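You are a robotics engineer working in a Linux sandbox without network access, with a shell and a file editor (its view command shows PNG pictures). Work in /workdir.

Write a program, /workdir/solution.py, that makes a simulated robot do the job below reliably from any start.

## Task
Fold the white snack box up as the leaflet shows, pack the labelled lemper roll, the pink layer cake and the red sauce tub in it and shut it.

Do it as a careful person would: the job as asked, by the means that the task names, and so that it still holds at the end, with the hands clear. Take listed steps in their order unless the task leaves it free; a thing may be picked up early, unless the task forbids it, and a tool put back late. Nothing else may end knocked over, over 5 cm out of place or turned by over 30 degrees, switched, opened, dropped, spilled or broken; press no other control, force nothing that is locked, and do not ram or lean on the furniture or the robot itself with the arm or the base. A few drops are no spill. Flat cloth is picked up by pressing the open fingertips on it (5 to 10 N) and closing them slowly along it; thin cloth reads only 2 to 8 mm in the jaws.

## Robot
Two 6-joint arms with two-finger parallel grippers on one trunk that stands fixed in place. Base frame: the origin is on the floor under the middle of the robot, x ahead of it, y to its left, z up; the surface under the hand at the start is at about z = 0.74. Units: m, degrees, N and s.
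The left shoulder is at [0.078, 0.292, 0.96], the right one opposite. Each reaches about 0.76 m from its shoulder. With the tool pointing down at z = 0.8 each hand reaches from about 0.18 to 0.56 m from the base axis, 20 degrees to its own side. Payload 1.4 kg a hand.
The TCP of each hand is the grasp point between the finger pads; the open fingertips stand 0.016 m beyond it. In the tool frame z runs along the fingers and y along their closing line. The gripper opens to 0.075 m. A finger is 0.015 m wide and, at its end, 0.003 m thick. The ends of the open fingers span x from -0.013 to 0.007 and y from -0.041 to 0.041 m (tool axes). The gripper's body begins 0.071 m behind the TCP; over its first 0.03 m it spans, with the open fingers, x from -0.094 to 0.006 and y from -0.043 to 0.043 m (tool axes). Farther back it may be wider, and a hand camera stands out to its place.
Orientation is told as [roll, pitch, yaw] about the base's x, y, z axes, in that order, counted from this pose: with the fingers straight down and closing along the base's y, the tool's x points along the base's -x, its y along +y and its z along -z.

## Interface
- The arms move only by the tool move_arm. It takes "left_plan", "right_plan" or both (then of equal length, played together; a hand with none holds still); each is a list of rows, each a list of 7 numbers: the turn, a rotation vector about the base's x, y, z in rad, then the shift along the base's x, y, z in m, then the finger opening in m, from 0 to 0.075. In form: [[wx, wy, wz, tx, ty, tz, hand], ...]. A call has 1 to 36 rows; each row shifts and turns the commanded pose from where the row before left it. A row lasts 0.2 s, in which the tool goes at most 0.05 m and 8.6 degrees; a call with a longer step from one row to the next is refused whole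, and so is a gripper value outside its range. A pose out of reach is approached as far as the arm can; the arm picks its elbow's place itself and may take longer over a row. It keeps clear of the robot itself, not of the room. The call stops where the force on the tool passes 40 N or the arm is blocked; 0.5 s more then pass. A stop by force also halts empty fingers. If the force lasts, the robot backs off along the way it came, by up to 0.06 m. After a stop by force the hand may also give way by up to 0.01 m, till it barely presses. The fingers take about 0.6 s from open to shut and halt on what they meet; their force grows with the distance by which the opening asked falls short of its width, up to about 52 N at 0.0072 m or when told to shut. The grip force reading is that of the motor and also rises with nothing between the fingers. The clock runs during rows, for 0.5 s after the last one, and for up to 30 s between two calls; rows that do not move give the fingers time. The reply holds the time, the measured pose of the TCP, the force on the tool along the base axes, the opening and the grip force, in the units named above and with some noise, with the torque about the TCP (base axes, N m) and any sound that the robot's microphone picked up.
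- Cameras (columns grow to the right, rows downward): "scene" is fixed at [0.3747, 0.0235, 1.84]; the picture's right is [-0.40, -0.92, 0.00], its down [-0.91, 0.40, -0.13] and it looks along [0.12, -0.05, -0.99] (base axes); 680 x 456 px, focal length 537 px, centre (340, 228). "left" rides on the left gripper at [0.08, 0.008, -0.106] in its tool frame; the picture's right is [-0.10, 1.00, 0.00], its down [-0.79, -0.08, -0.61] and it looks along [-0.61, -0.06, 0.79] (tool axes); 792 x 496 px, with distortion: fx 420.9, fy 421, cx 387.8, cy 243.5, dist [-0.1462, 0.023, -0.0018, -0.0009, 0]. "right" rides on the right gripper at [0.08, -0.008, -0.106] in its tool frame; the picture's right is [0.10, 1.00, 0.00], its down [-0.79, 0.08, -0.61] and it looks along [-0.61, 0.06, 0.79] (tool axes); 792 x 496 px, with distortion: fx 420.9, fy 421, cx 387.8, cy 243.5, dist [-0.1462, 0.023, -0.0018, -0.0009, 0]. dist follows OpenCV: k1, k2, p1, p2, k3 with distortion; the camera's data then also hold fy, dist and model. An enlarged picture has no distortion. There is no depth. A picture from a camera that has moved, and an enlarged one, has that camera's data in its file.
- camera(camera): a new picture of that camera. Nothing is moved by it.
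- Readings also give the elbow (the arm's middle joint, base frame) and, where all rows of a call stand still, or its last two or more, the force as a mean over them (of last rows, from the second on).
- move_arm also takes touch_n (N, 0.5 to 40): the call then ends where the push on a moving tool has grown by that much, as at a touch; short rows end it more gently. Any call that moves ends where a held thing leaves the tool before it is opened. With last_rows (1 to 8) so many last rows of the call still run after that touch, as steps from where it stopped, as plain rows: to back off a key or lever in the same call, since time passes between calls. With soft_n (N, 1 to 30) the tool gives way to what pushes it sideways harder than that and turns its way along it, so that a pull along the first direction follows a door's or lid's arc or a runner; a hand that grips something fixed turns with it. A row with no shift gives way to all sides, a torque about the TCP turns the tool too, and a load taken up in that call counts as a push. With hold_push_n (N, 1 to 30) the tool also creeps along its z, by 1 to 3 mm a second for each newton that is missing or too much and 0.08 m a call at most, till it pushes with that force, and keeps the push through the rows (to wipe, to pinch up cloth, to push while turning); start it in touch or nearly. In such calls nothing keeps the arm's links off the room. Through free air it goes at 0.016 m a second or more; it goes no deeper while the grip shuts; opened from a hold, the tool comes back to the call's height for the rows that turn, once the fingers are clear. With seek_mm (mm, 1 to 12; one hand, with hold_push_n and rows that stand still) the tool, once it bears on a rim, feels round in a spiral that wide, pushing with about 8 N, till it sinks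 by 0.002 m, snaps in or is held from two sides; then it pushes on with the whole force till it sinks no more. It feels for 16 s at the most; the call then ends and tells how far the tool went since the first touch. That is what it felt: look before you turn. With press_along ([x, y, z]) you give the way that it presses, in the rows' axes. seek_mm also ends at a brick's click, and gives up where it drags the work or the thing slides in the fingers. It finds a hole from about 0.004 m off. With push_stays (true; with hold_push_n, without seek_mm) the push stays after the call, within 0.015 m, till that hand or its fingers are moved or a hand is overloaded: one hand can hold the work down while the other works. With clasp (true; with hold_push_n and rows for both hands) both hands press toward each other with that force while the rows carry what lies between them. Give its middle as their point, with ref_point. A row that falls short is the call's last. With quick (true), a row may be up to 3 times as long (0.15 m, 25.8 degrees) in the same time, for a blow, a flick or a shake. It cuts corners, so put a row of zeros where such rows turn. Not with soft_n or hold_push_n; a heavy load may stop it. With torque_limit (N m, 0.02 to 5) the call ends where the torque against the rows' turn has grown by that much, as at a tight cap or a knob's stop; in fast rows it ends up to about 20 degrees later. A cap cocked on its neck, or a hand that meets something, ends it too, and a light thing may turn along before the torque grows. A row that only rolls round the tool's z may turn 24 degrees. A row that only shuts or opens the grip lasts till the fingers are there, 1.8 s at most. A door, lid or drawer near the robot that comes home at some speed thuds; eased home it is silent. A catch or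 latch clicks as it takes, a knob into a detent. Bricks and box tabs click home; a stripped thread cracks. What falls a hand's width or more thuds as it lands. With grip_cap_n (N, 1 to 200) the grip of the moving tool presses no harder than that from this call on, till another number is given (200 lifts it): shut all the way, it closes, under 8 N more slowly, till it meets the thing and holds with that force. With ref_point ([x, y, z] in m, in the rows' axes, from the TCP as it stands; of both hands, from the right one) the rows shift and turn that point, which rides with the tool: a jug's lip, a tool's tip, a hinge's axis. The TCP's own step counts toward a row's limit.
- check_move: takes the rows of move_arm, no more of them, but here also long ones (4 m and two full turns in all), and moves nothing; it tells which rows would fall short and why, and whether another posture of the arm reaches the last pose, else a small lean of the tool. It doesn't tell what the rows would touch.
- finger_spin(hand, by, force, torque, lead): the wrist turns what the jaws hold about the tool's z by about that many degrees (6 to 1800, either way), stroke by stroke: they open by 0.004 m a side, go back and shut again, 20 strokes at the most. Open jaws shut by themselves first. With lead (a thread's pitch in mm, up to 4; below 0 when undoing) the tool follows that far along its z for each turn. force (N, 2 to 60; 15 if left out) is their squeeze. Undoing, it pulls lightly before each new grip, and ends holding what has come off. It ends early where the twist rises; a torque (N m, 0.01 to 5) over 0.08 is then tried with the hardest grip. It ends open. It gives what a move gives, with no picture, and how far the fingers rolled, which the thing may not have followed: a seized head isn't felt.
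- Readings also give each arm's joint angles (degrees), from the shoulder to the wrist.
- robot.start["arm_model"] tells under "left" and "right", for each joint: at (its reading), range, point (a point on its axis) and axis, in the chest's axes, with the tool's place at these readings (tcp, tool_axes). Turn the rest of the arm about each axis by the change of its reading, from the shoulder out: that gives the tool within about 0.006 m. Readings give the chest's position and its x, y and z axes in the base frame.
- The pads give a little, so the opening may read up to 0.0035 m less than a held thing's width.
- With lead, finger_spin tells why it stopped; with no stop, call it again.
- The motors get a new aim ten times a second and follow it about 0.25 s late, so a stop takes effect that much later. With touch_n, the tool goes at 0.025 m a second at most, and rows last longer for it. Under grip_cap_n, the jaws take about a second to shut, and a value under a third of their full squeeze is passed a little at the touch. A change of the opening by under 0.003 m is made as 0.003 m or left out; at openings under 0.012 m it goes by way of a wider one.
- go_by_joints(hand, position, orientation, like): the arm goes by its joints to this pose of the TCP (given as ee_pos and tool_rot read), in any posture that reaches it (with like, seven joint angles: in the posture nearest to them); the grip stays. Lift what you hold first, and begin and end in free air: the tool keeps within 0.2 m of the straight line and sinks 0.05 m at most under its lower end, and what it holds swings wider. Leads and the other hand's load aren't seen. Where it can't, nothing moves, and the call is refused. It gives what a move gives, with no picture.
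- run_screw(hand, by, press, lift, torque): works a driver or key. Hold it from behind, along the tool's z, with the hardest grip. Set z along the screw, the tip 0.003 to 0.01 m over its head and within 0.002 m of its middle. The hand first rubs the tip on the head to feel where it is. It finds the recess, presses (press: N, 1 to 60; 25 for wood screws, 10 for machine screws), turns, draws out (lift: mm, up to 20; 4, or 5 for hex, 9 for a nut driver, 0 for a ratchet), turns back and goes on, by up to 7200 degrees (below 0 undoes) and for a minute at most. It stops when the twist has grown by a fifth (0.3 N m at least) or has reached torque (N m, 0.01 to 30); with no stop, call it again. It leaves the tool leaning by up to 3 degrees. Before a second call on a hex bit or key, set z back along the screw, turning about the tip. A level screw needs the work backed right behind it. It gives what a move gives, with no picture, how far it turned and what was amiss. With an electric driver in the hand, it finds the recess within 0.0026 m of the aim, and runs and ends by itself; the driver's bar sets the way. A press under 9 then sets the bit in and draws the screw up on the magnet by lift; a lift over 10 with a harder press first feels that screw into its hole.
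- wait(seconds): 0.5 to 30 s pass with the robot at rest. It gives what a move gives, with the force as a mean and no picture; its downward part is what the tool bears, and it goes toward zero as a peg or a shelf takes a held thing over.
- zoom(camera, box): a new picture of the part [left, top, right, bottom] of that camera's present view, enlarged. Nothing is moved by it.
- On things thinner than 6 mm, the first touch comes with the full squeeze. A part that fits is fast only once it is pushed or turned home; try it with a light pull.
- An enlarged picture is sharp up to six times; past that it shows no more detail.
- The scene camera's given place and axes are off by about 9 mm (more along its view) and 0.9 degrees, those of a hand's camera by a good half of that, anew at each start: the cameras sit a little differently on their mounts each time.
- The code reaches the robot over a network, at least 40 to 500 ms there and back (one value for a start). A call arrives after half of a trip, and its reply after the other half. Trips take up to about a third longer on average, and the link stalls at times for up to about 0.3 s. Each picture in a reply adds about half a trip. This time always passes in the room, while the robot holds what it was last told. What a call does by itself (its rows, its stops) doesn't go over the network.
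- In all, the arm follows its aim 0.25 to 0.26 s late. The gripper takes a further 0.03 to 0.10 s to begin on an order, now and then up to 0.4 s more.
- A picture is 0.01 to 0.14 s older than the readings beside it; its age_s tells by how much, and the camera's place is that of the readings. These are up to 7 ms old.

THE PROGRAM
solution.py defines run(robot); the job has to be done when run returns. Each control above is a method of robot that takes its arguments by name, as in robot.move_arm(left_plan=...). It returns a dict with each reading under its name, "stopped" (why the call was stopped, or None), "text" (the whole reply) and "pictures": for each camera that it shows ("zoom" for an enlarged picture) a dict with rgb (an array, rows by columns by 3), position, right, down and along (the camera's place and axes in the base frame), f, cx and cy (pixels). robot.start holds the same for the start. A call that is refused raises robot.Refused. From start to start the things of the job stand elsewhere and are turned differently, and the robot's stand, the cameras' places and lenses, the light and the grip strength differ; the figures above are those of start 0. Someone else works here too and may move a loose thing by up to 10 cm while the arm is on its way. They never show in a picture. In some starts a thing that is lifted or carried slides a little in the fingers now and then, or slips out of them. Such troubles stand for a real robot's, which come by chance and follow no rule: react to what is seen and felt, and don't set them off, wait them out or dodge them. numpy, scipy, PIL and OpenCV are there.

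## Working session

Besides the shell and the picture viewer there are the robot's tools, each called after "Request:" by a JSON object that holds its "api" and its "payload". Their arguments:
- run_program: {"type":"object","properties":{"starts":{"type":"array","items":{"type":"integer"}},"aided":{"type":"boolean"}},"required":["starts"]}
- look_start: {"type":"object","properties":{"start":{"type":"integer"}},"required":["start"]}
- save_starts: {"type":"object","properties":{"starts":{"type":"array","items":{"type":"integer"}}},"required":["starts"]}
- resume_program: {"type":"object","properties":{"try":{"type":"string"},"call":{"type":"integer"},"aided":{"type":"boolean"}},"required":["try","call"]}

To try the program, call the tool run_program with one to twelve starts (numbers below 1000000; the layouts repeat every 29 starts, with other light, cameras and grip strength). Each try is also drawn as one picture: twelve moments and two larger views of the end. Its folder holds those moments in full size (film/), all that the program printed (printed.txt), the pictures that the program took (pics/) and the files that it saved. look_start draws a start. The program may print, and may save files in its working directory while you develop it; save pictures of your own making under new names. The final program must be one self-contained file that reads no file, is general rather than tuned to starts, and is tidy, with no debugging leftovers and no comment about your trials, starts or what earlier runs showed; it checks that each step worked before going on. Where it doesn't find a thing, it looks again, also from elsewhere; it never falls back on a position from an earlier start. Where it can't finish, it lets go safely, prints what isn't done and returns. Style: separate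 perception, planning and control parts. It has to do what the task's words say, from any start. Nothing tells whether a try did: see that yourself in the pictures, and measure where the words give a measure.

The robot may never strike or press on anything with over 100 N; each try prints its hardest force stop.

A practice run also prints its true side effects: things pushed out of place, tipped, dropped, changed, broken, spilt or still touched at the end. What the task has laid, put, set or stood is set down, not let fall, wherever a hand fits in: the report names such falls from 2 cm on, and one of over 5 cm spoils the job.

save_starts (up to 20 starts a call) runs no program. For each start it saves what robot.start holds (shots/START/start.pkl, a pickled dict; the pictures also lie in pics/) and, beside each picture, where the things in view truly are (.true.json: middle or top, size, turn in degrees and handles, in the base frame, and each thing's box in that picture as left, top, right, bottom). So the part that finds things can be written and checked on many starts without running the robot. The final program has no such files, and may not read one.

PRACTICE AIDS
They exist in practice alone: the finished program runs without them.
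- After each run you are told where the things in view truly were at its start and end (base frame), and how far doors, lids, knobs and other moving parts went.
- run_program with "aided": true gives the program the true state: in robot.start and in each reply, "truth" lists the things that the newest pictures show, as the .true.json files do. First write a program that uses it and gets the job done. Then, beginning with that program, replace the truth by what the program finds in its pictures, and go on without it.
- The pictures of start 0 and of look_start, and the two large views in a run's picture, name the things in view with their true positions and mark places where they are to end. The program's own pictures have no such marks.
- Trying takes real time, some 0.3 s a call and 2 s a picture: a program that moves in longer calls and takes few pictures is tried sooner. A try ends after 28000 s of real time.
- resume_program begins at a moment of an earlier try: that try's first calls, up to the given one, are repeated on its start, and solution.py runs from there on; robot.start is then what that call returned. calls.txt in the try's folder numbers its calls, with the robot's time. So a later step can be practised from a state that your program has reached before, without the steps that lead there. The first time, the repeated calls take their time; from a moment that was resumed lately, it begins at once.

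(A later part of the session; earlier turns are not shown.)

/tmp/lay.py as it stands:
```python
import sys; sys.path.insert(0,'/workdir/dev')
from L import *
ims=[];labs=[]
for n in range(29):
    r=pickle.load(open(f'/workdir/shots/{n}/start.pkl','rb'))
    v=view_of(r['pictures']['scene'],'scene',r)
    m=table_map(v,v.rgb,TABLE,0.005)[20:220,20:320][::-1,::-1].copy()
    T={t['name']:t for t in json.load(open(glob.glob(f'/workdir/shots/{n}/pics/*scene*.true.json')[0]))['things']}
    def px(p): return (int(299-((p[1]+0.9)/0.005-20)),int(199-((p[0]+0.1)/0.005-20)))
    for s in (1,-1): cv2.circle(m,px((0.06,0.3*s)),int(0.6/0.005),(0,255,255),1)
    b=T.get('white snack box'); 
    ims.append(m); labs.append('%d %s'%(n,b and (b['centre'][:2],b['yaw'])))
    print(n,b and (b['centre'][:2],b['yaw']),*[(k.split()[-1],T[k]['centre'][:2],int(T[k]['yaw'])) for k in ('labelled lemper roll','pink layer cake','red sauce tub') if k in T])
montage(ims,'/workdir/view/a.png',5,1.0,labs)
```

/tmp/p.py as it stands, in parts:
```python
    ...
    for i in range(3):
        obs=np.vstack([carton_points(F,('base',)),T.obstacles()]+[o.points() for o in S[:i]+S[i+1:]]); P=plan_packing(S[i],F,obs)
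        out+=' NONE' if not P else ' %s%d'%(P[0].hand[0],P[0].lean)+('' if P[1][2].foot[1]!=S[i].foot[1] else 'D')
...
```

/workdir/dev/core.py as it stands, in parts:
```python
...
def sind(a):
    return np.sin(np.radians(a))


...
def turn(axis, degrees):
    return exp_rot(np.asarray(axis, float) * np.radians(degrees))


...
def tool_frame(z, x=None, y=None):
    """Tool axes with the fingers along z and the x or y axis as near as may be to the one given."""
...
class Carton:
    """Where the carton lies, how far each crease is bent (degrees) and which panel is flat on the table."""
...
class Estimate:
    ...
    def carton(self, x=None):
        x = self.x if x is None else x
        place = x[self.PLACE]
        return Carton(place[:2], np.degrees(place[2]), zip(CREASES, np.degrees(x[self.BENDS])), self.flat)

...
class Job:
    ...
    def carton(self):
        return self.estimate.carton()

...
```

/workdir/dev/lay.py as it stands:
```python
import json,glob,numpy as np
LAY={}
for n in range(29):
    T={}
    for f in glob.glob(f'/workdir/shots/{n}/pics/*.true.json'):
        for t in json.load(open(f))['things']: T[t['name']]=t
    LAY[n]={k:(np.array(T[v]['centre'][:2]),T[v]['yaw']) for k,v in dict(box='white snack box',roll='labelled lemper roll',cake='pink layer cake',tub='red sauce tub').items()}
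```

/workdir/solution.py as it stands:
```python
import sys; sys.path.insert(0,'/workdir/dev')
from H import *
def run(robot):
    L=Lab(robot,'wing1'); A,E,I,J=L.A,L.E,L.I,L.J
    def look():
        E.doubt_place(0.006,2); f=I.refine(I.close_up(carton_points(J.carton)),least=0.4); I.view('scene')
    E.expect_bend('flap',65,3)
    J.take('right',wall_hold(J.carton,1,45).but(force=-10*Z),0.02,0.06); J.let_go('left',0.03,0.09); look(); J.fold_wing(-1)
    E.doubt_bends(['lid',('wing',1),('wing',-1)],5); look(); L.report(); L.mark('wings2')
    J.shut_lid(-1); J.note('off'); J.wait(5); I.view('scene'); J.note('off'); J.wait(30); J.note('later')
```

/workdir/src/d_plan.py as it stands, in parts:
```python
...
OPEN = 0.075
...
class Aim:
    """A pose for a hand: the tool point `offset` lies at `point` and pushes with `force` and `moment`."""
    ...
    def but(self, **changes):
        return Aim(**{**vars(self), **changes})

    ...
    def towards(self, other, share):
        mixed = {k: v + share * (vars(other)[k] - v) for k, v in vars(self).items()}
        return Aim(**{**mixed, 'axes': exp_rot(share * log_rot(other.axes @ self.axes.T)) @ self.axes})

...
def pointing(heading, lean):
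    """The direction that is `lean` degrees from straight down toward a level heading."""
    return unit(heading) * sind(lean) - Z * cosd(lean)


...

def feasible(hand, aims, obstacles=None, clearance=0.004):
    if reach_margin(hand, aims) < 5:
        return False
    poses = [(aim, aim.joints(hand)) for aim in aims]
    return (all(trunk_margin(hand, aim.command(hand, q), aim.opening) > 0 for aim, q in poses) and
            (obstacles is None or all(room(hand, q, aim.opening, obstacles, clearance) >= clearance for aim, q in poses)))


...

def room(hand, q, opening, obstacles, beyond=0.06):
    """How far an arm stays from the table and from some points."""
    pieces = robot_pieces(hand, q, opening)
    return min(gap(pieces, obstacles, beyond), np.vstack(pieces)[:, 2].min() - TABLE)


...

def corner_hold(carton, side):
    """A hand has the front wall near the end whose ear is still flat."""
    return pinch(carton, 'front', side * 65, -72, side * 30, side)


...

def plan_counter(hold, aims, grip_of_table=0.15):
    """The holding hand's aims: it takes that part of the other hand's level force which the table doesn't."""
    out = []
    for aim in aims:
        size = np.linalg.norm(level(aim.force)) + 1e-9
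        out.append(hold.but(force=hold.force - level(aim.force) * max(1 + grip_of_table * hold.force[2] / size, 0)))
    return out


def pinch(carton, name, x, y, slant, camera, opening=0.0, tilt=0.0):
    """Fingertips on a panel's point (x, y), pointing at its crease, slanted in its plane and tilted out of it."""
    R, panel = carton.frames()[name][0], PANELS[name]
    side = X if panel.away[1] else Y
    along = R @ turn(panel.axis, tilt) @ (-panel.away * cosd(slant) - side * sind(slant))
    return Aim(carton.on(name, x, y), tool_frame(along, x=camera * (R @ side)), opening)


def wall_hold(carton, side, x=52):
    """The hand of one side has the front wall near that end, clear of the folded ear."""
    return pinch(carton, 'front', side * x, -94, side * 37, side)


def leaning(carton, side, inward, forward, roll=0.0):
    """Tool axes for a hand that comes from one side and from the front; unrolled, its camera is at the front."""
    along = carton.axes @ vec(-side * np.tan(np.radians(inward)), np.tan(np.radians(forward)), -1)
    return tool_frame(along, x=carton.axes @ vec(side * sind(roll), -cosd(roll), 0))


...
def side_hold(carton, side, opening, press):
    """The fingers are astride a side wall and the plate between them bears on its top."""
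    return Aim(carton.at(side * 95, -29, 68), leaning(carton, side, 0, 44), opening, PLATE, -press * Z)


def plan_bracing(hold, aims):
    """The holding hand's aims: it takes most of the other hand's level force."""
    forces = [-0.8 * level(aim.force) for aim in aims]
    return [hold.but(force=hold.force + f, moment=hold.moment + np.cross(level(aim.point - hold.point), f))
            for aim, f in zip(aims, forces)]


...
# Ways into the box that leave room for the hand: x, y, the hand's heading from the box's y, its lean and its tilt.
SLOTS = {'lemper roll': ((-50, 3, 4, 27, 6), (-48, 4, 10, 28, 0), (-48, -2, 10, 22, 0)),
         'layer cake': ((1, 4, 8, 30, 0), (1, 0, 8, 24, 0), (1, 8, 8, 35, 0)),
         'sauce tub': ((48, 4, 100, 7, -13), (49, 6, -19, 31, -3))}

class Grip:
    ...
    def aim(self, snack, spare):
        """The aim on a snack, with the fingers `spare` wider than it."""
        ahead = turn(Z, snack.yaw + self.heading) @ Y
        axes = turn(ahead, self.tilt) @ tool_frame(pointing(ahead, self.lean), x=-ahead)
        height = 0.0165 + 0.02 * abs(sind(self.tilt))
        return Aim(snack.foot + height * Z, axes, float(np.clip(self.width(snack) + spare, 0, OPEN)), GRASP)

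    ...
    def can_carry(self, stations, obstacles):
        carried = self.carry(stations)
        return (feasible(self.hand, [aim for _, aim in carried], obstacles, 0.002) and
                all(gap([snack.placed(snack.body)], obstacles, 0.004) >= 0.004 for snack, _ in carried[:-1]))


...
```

```bash
cd /workdir && for r in 025 033 038 040; do echo "=== $r"; cat runs/${r}_start28/solution.py; done
```

```text
=== 025
import sys; sys.path.insert(0,'/workdir/dev')
from H import *
def rest(h): return Aim(vec(0.27,0.40*SIDE[h],0.93),TOOL_DOWN,OPEN)
def survey(h,C):
    s=SIDE[h]; out=[]
    for dx,dy,z,head,lean,roll in ((-0.09,0.04,0.12,X,0,0),(-0.02,0.10,0.09,-s*Y,20,-60),(-0.05,0.02,0.07,X,25,20),(-0.04,-0.02,0.08,-s*Y,15,-10),(0.0,0.12,0.10,-s*Y,5,-100)):
        out.append(Aim(C.centre+vec(dx,dy*s,z),tool_frame(pointing(head,lean),x=turn(Z,roll*s)@-X),OPEN))
    return out
def run(robot):
    L=Lab(robot); A,E,I=L.A,L.E,L.I
    print([round(E.learn_mount(I.wrap(robot.start['pictures'][h],h)),2) for h in HANDS])
    A.swing({h:[rest(h)] for h in HANDS})
    v=I.view('scene'); c,yaw,sc=find_blank(v,E.robot_cover(v)); E.expect_place(c,yaw,0.05,10)
    f=I.refine(v,((8,(4,3,2)),(4,(1.3,1,1)))); print(f.score); L.report()
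    v=I.close_up(carton_points(E.carton())); f=I.refine(v); print(f.score); L.report(); L.keep(v,f)
    for h in HANDS:
        for i,a in enumerate(survey(h,E.carton())):
            if reach_margin(h,[a])<5: print('skip',i); continue
            A.swing({h:[a]}); v=I.view(h); f=I.refine(v,WIDE_SEARCH); L.keep(v,f)
            print(h,i,f and (round(f.score,2),round(f.weight.sum())),np.degrees(E.x[E.OFFSETS[h]]),E.x[E.MOUNT[h]][:3]*1e3)
        A.swing({h:[rest(h)]})
    I.view('scene'); L.report(); print(E.x[E.MOUNT['scene']]*1e3)
    L.mark('cal28')
=== 033
import sys; sys.path.insert(0,'/workdir/dev')
from H import *
def run(robot):
    L=Lab(robot,'cal28'); A,E,I,J=L.A,L.E,L.I,L.J; C=E.carton(); ex,ey=C.axes[:,0],C.axes[:,1]; K=('back','front','lid')
    hold=Aim(C.at(30,88,3),tool_frame(pointing(-ey,20),y=-ex),OPEN,force=-16*Z)
    J.hold_down('right',hold)
    h='left'; f=edge_finger(ey,15,ex)
    def lift(C):
        aims=[]
        for t in (0,7,14,22,30,38,45):
            D=C.lying_on('back').bent({'back':t}); R,o=D.frames()['base']
            aims.append(f.but(point=D.on('front',35,-126,0),force=R@vec(0,9,np.interp(t,(0,14,30,45),(0,2.2,2.2,1.5)))))
        return aims
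    J.travel(h,lift(C)[0].relaxed().shifted(0.02*Z-0.007*ey)); v=I.view(h); ft=I.refine(v); L.keep(v,ft); I.view('scene'); L.report(); C=E.carton()
    aims=lift(C)
    J.feel_for_edge(h,aims[0],ey); L.show('edge',*K,hands=[h]); L.mark('frontedge')
    for part in (aims[:3],aims[3:5],aims[5:]): J.stroke(h,part,hold); L.show('lift',*K,hands=[h])
    J.stroke(h,[A.aim[h].relaxed(),A.aim[h].relaxed().shifted(-0.07*ey-0.0*Z)],hold,pace=0.02); L.show('off',*K,hands=[h])
    L.mark('tilted'); t0=L.spy.true['back']
    def grip(D,opening,r=22,tilt=0):
        R,o=D.frames()['front']
        return Aim(D.on('front',45,-61.5-r),tool_frame(R@turn(X,-tilt)@vec(-sind(20),cosd(20),0),x=D.axes[:,0]),opening)
    D=C.lying_on('back')
    first=grip(D.bent({'back':t0}),OPEN,30,45-t0)
    A.follow({h:[first.withdrawn(0.05)]},pace=0.03); v=I.view(h); E.flat='back'; E.expect_bend('back',20,8); ft=I.refine(v,WIDE_SEARCH); L.keep(v,ft); L.report(); I.view('scene')
    A.follow({h:[first]}); L.show('around',*K,hands=[h])
    A.follow({h:[grip(D.bent({'back':45}),0.012)]}); L.show('up',*K,hands=[h])
    A.follow({h:[A.aim[h].but(opening=0.0)]},grip_cap_n=25); L.show('pinched',*K,hands=[h]); print(A.opening(h),A.reading['left_grip_force'])
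    J.let_up('right'); J.travel('right',rest_aim('right')); I.view('scene'); L.show('free',*K,hands=[h]); L.mark('frontpinched'); E.flat='base'
    G=Carton((0.44,0.02),162)
    for b,share,m in ((30,0,0.4),(45,0,0.4),(70,0.4,0.25),(90,0.8,0.25),(115,1,0.25),(132,1,0.25),(145,1,0.3)):
        D=Carton(C.centre+(G.centre-C.centre)*share,C.yaw+wrap(G.yaw-C.yaw)*share).bent({'front':b})
        a=grip(D,0.0); F=-m/0.123*Z
        A.follow({h:[a.but(force=F-1.0*Z,moment=np.cross(D.at(0,61.5)-a.point,F))]},pace=0.02); L.show('fold %d'%b,*K,hands=[h]); print(A.opening(h),L.spy.place())
    J.wait(12); L.show('held',*K,hands=[h])
    A.follow({h:[grip(D.bent({'front':b}),0.0) for b in (115,90)]},pace=0.03); L.show('upright',*K,hands=[h])
    A.follow({h:[A.aim[h].but(opening=0.04)]}); J.let_up(h,0.06); J.travel(h,rest_aim(h)); L.sync(); L.mark('frontup')
=== 038
import sys; sys.path.insert(0,'/workdir/dev')
from H import *
def run(robot):
    L=Lab(robot,'frontedge'); A,E,I,J=L.A,L.E,L.I,L.J; C=E.carton(); ex,ey=C.axes[:,0],C.axes[:,1]; K=('back','front','lid'); h='left'
    hold=A.aim['right'].but(force=-20*Z); f=edge_finger(ey,15,ex); aims=[]
    for t in (0,7,14,22,30,38,46,54,62):
        D=C.lying_on('back').bent({'back':t}); R,o=D.frames()['base']
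        aims.append(f.but(point=D.on('front',35,-126,0),force=R@vec(0,np.interp(t,(30,60),(9,7)),np.interp(t,(0,14,30,60),(0,2.2,2.3,1.9)))))
    J.stroke(h,aims,hold); L.show('lift',*K,hands=[h]); J.wait(2)
    J.stroke(h,[A.aim[h].relaxed(),A.aim[h].relaxed().shifted(-0.09*ey)],hold,pace=0.02); L.show('off',*K,hands=[h])
    D=C.lying_on('back'); SL=25
    def around(t): return pinch(D.bent({'back':t}),'front',-40,-92,SL,1,0.05,max(45-t,0))
    A.follow({h:[around(22).withdrawn(0.06)]},pace=0.03); v=I.view(h); E.flat='back'; t0=I.measure_bend(v,'back',0,45) or 22; L.keep(v); L.report(); I.view('scene'); L.show('seen',*K,hands=[h])
    D=E.carton(); A.follow({h:[around(t0).withdrawn(0.04),around(t0)]})
    def grip(D,o=0.0): return pinch(D,'front',-40,-74,SL,1,o)
    A.follow({h:[grip(D.bent({'back':45}),0.012)]}); A.follow({h:[A.aim[h].but(opening=0.0)]},grip_cap_n=25); L.show('pinched',*K,hands=[h]); print(A.opening(h))
    J.let_up('right'); J.travel('right',rest_aim('right')); I.view('scene'); L.mark('frontpinched2')
    def pressed(a,at,f): return a.but(force=-f*Z,moment=np.cross(at-a.point,-f*Z))
    def st(x,y,yaw,b,fr=0,flat='back'): return Carton((x,y),yaw,flat=flat).bent({'back':b,'front':fr})
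    def way(a,b,n,f,at=61.5): return [pressed(grip(D),D.at(0,at),f) for D in [between(a,b,t) for t in np.linspace(0,1,n+1)[1:]]]
    S=[st(*D.centre[:2],D.yaw,45),st(0.45,0.05,160,62),st(0.45,0.05,160,100),st(0.47,0.15,148,60),st(0.47,0.15,148,148)]
    for a,b,n,f in ((S[0],S[1],1,1),(S[1],S[2],3,4),(S[2],S[3],1,1),(S[3],S[4],6,5)):
        for aim in way(a,b,n,f): A.follow({h:[aim]},pace=0.02); L.show('fold',*K,hands=[h]); print('     ',L.spy.place())
    J.wait(30); L.show('held',*K,hands=[h]); L.mark('backheld')
    S2=[st(0.46,0.1,155,85),st(0.44,0.03,160,45),st(0.44,0.03,160,0,45,'base'),st(0.44,0.03,160,0,118,'base'),st(0.44,0.03,160,0,90,'base')]
    A.follow({h:way(S[4],S2[0],3,0.5)+way(S2[0],S2[1],2,0)},pace=0.03); I.view('scene'); L.show('back',*K,hands=[h])
    A.follow({h:way(S2[2],S2[2],1,4,40)+way(S2[2],S2[3],4,3,40)},pace=0.02); I.view('scene'); L.show('front',*K,hands=[h]); J.wait(10)
    A.follow({h:way(S2[3],S2[4],2,2,0)},pace=0.02); I.view('scene'); L.show('front',*K,hands=[h]); L.mark('wallsup')
=== 040
import sys; sys.path.insert(0,'/workdir/dev')
from H import *
def run(robot):
    L=Lab(robot,'wallsup'); A,E,I,J=L.A,L.E,L.I,L.J; K=('back','front','lid'); E.flat='base'
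    def grip(D,o=0.0): return pinch(D,'front',-40,-74,25,1,o)
    a=Carton((0.44,0.03),160).bent({'front':90}); b=Carton((0.44,0.05),243).bent({'front':90})
    A.follow({'left':[grip(between(a,b,t)).but(force=-0.5*Z) for t in np.linspace(0,1,7)[1:]]},pace=0.02); I.view('scene'); L.show('carried',*K,hands=['left']); print(L.spy.place())
    g=grip(b.bent({'front':76}))
    A.follow({'left':[g,g.but(opening=0.03)]}); A.follow({'left':[g.but(opening=0.03).withdrawn(0.11)]},pace=0.03); J.travel('left',rest_aim('left'))
    C=L.sync(b.bent({'front':70,'back':67})); L.mark('turned243')
    H=holder(C,1,0,65,30)
    J.travel('right',H.but(opening=0.04).withdrawn(0.09)); A.follow({'right':[H.but(opening=0.04)]},pace=0.02); A.follow({'right':[H]},grip_cap_n=25); I.view('scene'); L.show('pinched',*K,hands=['right']); print(L.spy.place())
    G=Carton((0.43,0),270).bent({'front':90})
    A.follow({'right':[holder(between(C,G,t),1,0.5,65,30) for t in (0.33,0.66,1)]+[holder(G,1,8,65,30)]},pace=0.015); C=L.sync(G.bent({'back':67})); L.show('poseA',*K,hands=['right']); L.mark('poseA')
    H=A.aim['right']; S=[a for _,a in front_ear(C,-1)]; k=('front ear',-1)
    s0=S[0].relaxed().shifted(0.012*C.axes[:,1]*-1)
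    J.travel('left',s0.withdrawn(0.06)); A.follow({'left':[s0]}); I.view('left'); I.view('scene')
    for a in S:
        A.follow({'left':[a],'right':react(H,[a])}); L.show('ear',k,*K); print('    ',C.local(a.point),L.spy.place())
    J.wait(3); L.show('ear',k,*K)
    a=S[-1].relaxed(); A.follow({'left':[a,a.shifted(0.01*C.axes[:,1]),a.shifted(0.01*C.axes[:,1]).withdrawn(0.08)],'right':[H]}); I.view('scene'); L.show('off',k,*K); print(L.spy.place())
```

```bash
cd /workdir && for r in 052 054 055 063 064; do echo "=== $r"; cat runs/${r}_start28/solution.py; done
```

```text
=== 052
import sys; sys.path.insert(0,'/workdir/dev')
from H import *
def run(robot):
    L=Lab(robot,'poseA'); A,E,I,J=L.A,L.E,L.I,L.J; L.cheat()
    def look():
        f=I.refine(I.close_up(carton_points(J.carton)),least=0.4); L.report()
    I.view('scene'); J.fold_ear('back ear',-1); J.fold_ear('front ear',-1); look()
    J.take('left',wall_hold(J.carton,-1).but(force=-8*Z),0.02,0.06); J.note('left holds')
    J.let_go('right',0.02,0.08); I.view('scene'); L.mark('lefthold')
    J.fold_ear('back ear',1); J.fold_ear('front ear',1); print(J.right_back_wall(1)); J.note('nudged'); L.report(); I.view('scene'); L.mark('ears4')
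    print('clicks',J.roll_side_wall(1,150)); I.view('scene'); L.mark('side1')
    J.let_go('left',0.02,0.07); J.note('left off'); I.view('scene'); look()
    print('clicks',J.roll_side_wall(-1,98)); J.note('done'); L.mark('side2')
=== 054
import sys; sys.path.insert(0,'/workdir/dev')
from H import *
def run(robot):
    L=Lab(robot,'ears4'); A,E,I,J=L.A,L.E,L.I,L.J
    def look():
        f=I.refine(I.close_up(carton_points(J.carton)),least=0.4); L.report()
    print('clicks',J.roll_side_wall(1,150)); I.view('scene'); L.mark('side1')
    J.let_go('left',0.02,0.07); J.note('left off'); E.doubt_place(0.005,2); look(); I.view('scene'); 
    print('clicks',J.roll_side_wall(-1,98)); J.note('done'); L.mark('side2')
=== 055
import sys; sys.path.insert(0,'/workdir/dev')
from H import *
def run(robot):
    L=Lab(robot,'side2'); A,E,I,J=L.A,L.E,L.I,L.J
    def look():
        E.doubt_place(0.006,2); f=I.refine(I.close_up(carton_points(J.carton)),least=0.4); L.report(); I.view('scene')
    J.let_go('right',0.03,0.09); J.travel('right',rest_aim('right')); look()
    A.follow({'left':[side_hold(J.carton,-1,0,12)]}); L.mark('formed')
    J.fold_flap(1); J.fold_wing(1); look(); L.mark('wing1')
    J.take('right',wall_hold(J.carton,1,45).but(force=-10*Z),0.02,0.06); J.let_go('left',0.03,0.09); J.fold_wing(-1)
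    J.let_go('right',0.02,0.07); E.doubt_bends(['lid','flap',('wing',1),('wing',-1)],5); look(); L.mark('wings')
    C=J.carton; J.travel('right',fork(C,1,C.bends['lid']).relaxed().shifted(0.02*Z))
    for t in (C.bends['lid'],12,25,42,58):
        A.follow({'right':[fork(C,1,t)]}); J.note('fork %d'%t)
    I.view('scene'); L.mark('forked')
    D=C.bent({'lid':58}); g=[flap_guide(D.bent({'flap':f}),-1,F) for f,F in ((60,0),(85,1),(112,2.5))]
    J.travel('left',g[0].withdrawn(0.03)); A.follow({'left':g}); J.note('guided')
    A.follow({'right':[fork(C,1,66),fork(C,1,73)]}); J.note('in'); I.view('scene')
    A.follow({'left':[g[-1].withdrawn(0.05)]}); J.note('guide off')
    a=fork(C,1,90).shifted(0.015*C.axes[:,1]+0.003*Z)
    A.follow({'right':[fork(C,1,80),a]}); J.note('shut')
    for f in (6,12,20):
        A.follow({'right':[a.but(force=-f*Z)]}); J.note('press')
    A.follow({'right':[a.relaxed(),a.relaxed().shifted(0.07*Z)]}); J.wait(5); I.view('scene'); J.note('off'); L.report()
=== 063
import sys; sys.path.insert(0,'/workdir/dev')
from H import *
def run(robot):
    L=Lab(robot,'formed'); A,E,I,J=L.A,L.E,L.I,L.J
    def look():
        E.doubt_place(0.006,2); f=I.refine(I.close_up(carton_points(J.carton)),least=0.4); I.view('scene')
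    look(); J.fold_flap(1); look(); J.fold_wing(1); look(); L.mark('wing1')
    J.take('right',wall_hold(J.carton,1,45).but(force=-10*Z),0.02,0.06); J.let_go('left',0.03,0.09); look(); J.fold_wing(-1)
    J.let_go('right',0.02,0.07); E.doubt_bends(['lid',('wing',1),('wing',-1)],5); look(); L.report(); L.mark('wings')
    J.shut_lid(1); J.note('off'); J.wait(5); I.view('scene'); J.note('off'); J.wait(30); J.note('later')
=== 064
import sys; sys.path.insert(0,'/workdir/dev')
from H import *
def run(robot):
    L=Lab(robot,'wing1'); A,E,I,J=L.A,L.E,L.I,L.J
    def look():
        E.doubt_place(0.006,2); f=I.refine(I.close_up(carton_points(J.carton)),least=0.4); I.view('scene')
    E.expect_bend('flap',65,3)
    J.take('right',wall_hold(J.carton,1,45).but(force=-10*Z),0.02,0.06); J.let_go('left',0.03,0.09); look(); J.fold_wing(-1)
    E.doubt_bends(['lid',('wing',1),('wing',-1)],5); look(); L.report(); L.mark('wings2')
    J.shut_lid(-1); J.note('off'); J.wait(5); I.view('scene'); J.note('off'); J.wait(30); J.note('later')
```

```bash
cd /workdir && cp -r src /tmp/src_before_job && python3 - <<'EOF'
import re
p='src/d_plan.py'; s=open(p).read()
old=s[s.index("def corner_hold"):s.index("def plan_counter")]
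s=s.replace(old,'')
old=s[s.index("def wall_hold"):s.index("def leaning")]
s=s.replace(old,'')
s=s.replace('''def plan_bracing(hold, aims):''','''def box_hold(carton, side):
    """How the hand of one side keeps the box down: clear of the ear and the wing, as far as those are folded."""
    if carton.bends['front ear', side] < 45:
        return pinch(carton, 'front', side * 65, -72, side * 30, side).but(force=-8 * Z)
    if carton.bends['inner', side] < 45:
        return pinch(carton, 'front', side * 52, -94, side * 37, side).but(force=-8 * Z)
    if carton.bends['wing', side] < 45:
        return side_hold(carton, side, 0.0, 12)
    return pinch(carton, 'front', side * 45, -94, side * 37, side).but(force=-10 * Z)


def plan_squaring(carton, side, bench):
    """The holding hand slides the box to its place and sets the front wall upright."""
    end = Carton(bench.square.centre, bench.square.yaw, {**carton.bends, 'front': 90})
    return [box_hold(carton.towards(end, share), side).but(force=-0.5 * Z) for share in (0.33, 0.66, 1)] + [box_hold(end, side)]


def plan_bracing(hold, aims):''')
s=s.replace('''def room(hand, q,''','''def lookout_aim(hand):
    return Aim(vec(0.34, 0.15 * SIDE[hand], 0.95), tool_frame(pointing(X, 10), x=turn(Z, 20 * SIDE[hand]) @ -X), OPEN)


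def room(hand, q,''')
s=s.replace('''SLOTS = {'lemper roll': ((-50, 3, 4, 27, 6), (-48, 4, 10, 28, 0), (-48, -2, 10, 22, 0)),
         'layer cake': ((1, 4, 8, 30, 0), (1, 0, 8, 24, 0), (1, 8, 8, 35, 0)),
         'sauce tub': ((48, 4, 100, 7, -13), (49, 6, -19, 31, -3))}''','''SLOTS = {'lemper roll': ((-50, 3, 4, 27, 6), (-48, 4, 10, 28, 0)),
         'layer cake': ((-1, 4, 8, 30, 0), (-1, 8, 8, 35, 0)),
         'sauce tub': ((49, 6, -19, 31, -3), (48, 4, 100, 7, -13))}''')
s=s.replace("height = 0.0165 + 0.02 * abs(sind(self.tilt))","height = 0.0165 + 0.03 * abs(sind(self.tilt))")
s=s.replace("def feasible(hand, aims, obstacles=None, clearance=0.004):","def feasible(hand, aims, obstacles=None, clearance=0.003):")
s=s.replace("return (feasible(self.hand, [aim for _, aim in carried], obstacles, 0.002) and","return (feasible(self.hand, [aim for _, aim in carried], obstacles, 0.001) and")
open(p,'w').write(s)
EOF
sed -i "s/for o in S\[:i\]+S\[i+1:\]\]); P=plan_packing/for o in S[i+1:]]); P=plan_packing/" /tmp/p.py; cp /tmp/p.py tools/plans.py; timeout 550 python3 tools/plans.py 2>&1 | cut -c1-170
```

```text
0 side 1 back 0 | 1:l h0 l15 t0 z12 crowd0 | 2:r h120 l15 t0 z12 crowd0 | slide 4/4 | pack l27 l30 r31 0/0/0s
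1 side -1 back 0 | 0:l h180 l15 t0 z12 crowd0 | 1:l h0 l15 t0 z12 crowd0 | 2:r h30 l15 t0 z12 crowd0 | slide 7/7 | pack l27 l30 r31 1/1/0s
2 side 1 back 0 | 0:l h0 l28 t0 z12 crowd0 | slide 11/11 | pack l27 l30 r31 0/1/0s
3 side 1 back 0 | 0:l h0 l15 t0 z12 crowd0 | 1:l h0 l-30 t0 z12 crowd0 | slide 10/10 | pack l27 l30 r31 1/1/0s
4 side 1 back 0 | 0:l h180 l15 t0 z12 crowd0 | 1:l h0 l28 t0 z12 crowd0 | slide 6/6 | pack l27 l30 r31 1/1/0s
5 side -1 back 0 | 0:l h0 l0 t0 z45 crowd0 | slide 8/8 | pack l27 r30D r31 0/1/0s
6 side -1 back 0 | 0:l h0 l15 t0 z12 crowd0 | 1:l h0 l15 t0 z12 crowd0 | slide 9/9 | pack l27 l30 r31 1/1/0s
7 side 1 back 0 | 0:l h180 l15 t0 z12 crowd0 | 1:l h0 l15 t12 z12 crowd0 | slide 11/11 | pack l27 l30 r31 0/1/0s
8 side -1 back 0 | 0:l h0 l15 t0 z12 crowd0 | 1:l h0 l15 t0 z12 crowd0 | slide 13/13 | pack l27 l30 r31 1/1/0s
9 side 1 back 0 | 0:l h180 l28 t0 z12 crowd0 | 1:l h0 l15 t0 z12 crowd0 | slide 13/13 | pack l27 l30 r31 1/1/0s
10 side 1 back 0 | 0:l h180 l15 t-12 z12 crowd0 | 1:l h180 l15 t0 z12 crowd0 | 2:r h120 l15 t0 z12 crowd0 | slide 9/9 | pack l28 l30 r31 1/1/0s
11 side 1 back 0 | 0:l h180 l46 t0 z12 crowd0 | 1:l h0 l15 t0 z12 crowd0 | slide 12/12 | pack l27 l30 r31 1/1/0s
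12 side -1 back 0 | 0:l h0 l15 t0 z12 crowd0 | 1:r h0 l28 t0 z12 crowd0 | slide 8/8 | pack l27 l30 r31 1/1/0s
13 side 1 back 5 | 0:l h0 l15 t-12 z12 crowd0 | 1:l h0 l15 t0 z12 crowd0 | slide 9/9 | pack NONE NONE r7 0/1/2s
14 side 1 back 0 | 1:l h0 l15 t0 z12 crowd0 | 2:r h0 l15 t0 z12 crowd0 | slide 6/6 | pack l27 l30 r31 1/1/0s
15 side -1 back 0 | 0:l h180 l15 t0 z12 crowd0 | 1:l h0 l15 t0 z12 crowd0 | slide 10/10 | pack l27 l30 r31 0/1/0s
16 side -1 back 0 | 0:l h0 l15 t0 z12 crowd0 | 1:l h180 l15 t0 z12 crowd0 | 2:r h0 l15 t0 z12 crowd0 | slide 6/6 | pack l27 l30 r31 0/0/0s
17 side 1 back 0 | 0:l h180 l46 t0 z12 crowd0 | 1:l h0 l15 t0 z12 crowd0 | slide 10/10 | pack l27 l30 r31 0/1/0s
18 side -1 back 0 | 0:l h0 l38 t0 z12 crowd0 | 1:l h0 l15 t0 z12 crowd0 | slide 10/10 | pack l27 l30 r31 0/1/0s
19 side 1 back 0 | 0:l h0 l15 t0 z12 crowd0 | 1:l h180 l15 t0 z12 crowd0 | 2:r h60 l15 t0 z12 crowd0 | slide 6/6 | pack l27 l30 r31 1/1/0s
20 side 1 back 0 | 0:l h180 l15 t0 z12 crowd0 | 1:l h180 l15 t0 z12 crowd0 | slide 10/10 | pack l27 l30 r31 0/1/0s
21 side -1 back 0 | 0:l h0 l15 t0 z12 crowd0 | 1:l h0 l0 t0 z12 crowd0 | slide 11/11 | pack l27 l30 r31 1/1/0s
22 side -1 back 0 | 0:l h0 l0 t0 z12 crowd0 | 1:l h0 l15 t0 z12 crowd0 | slide 9/9 | pack l27 l30 r31 0/1/0s
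23 side -1 back 0 | 0:l h180 l15 t0 z12 crowd0 | 1:l h0 l28 t0 z12 crowd0 | 2:r h0 l15 t0 z12 crowd0 | slide 13/13 | pack l27 l30 r31 1/1/0s
24 side -1 back 0 | 0:l h0 l15 t0 z12 crowd0 | 1:l h-30 l46 t-12 z12 crowd0 | slide 9/11 3/3 | pack l27 l30 r31 1/1/0s
25 side 1 back 0 | 0:l h0 l15 t0 z12 crowd0 | 1:l h180 l-15 t0 z12 crowd0 | 2:r h0 l15 t0 z12 crowd0 | slide 3/3 | pack l27 l30 r31 1/0/0s
26 side 1 back 0 | 0:l h180 l15 t0 z12 crowd0 | 1:l h180 l28 t0 z12 crowd0 | slide 12/12 | pack l27 l30 r31 0/1/0s
27 side 1 back 0 | 0:l h180 l15 t0 z12 crowd0 | 1:l h0 l15 t0 z12 crowd0 | slide 8/8 | pack l27 l30 r31 0/1/0s
28 side 1 back 0 | 0:l h0 l15 t0 z12 crowd0 | 1:l h180 l15 t0 z12 crowd0 | 2:r h0 l15 t0 z12 crowd0 | slide 2/2 | pack l27 l30 r31 1/0/0s
```

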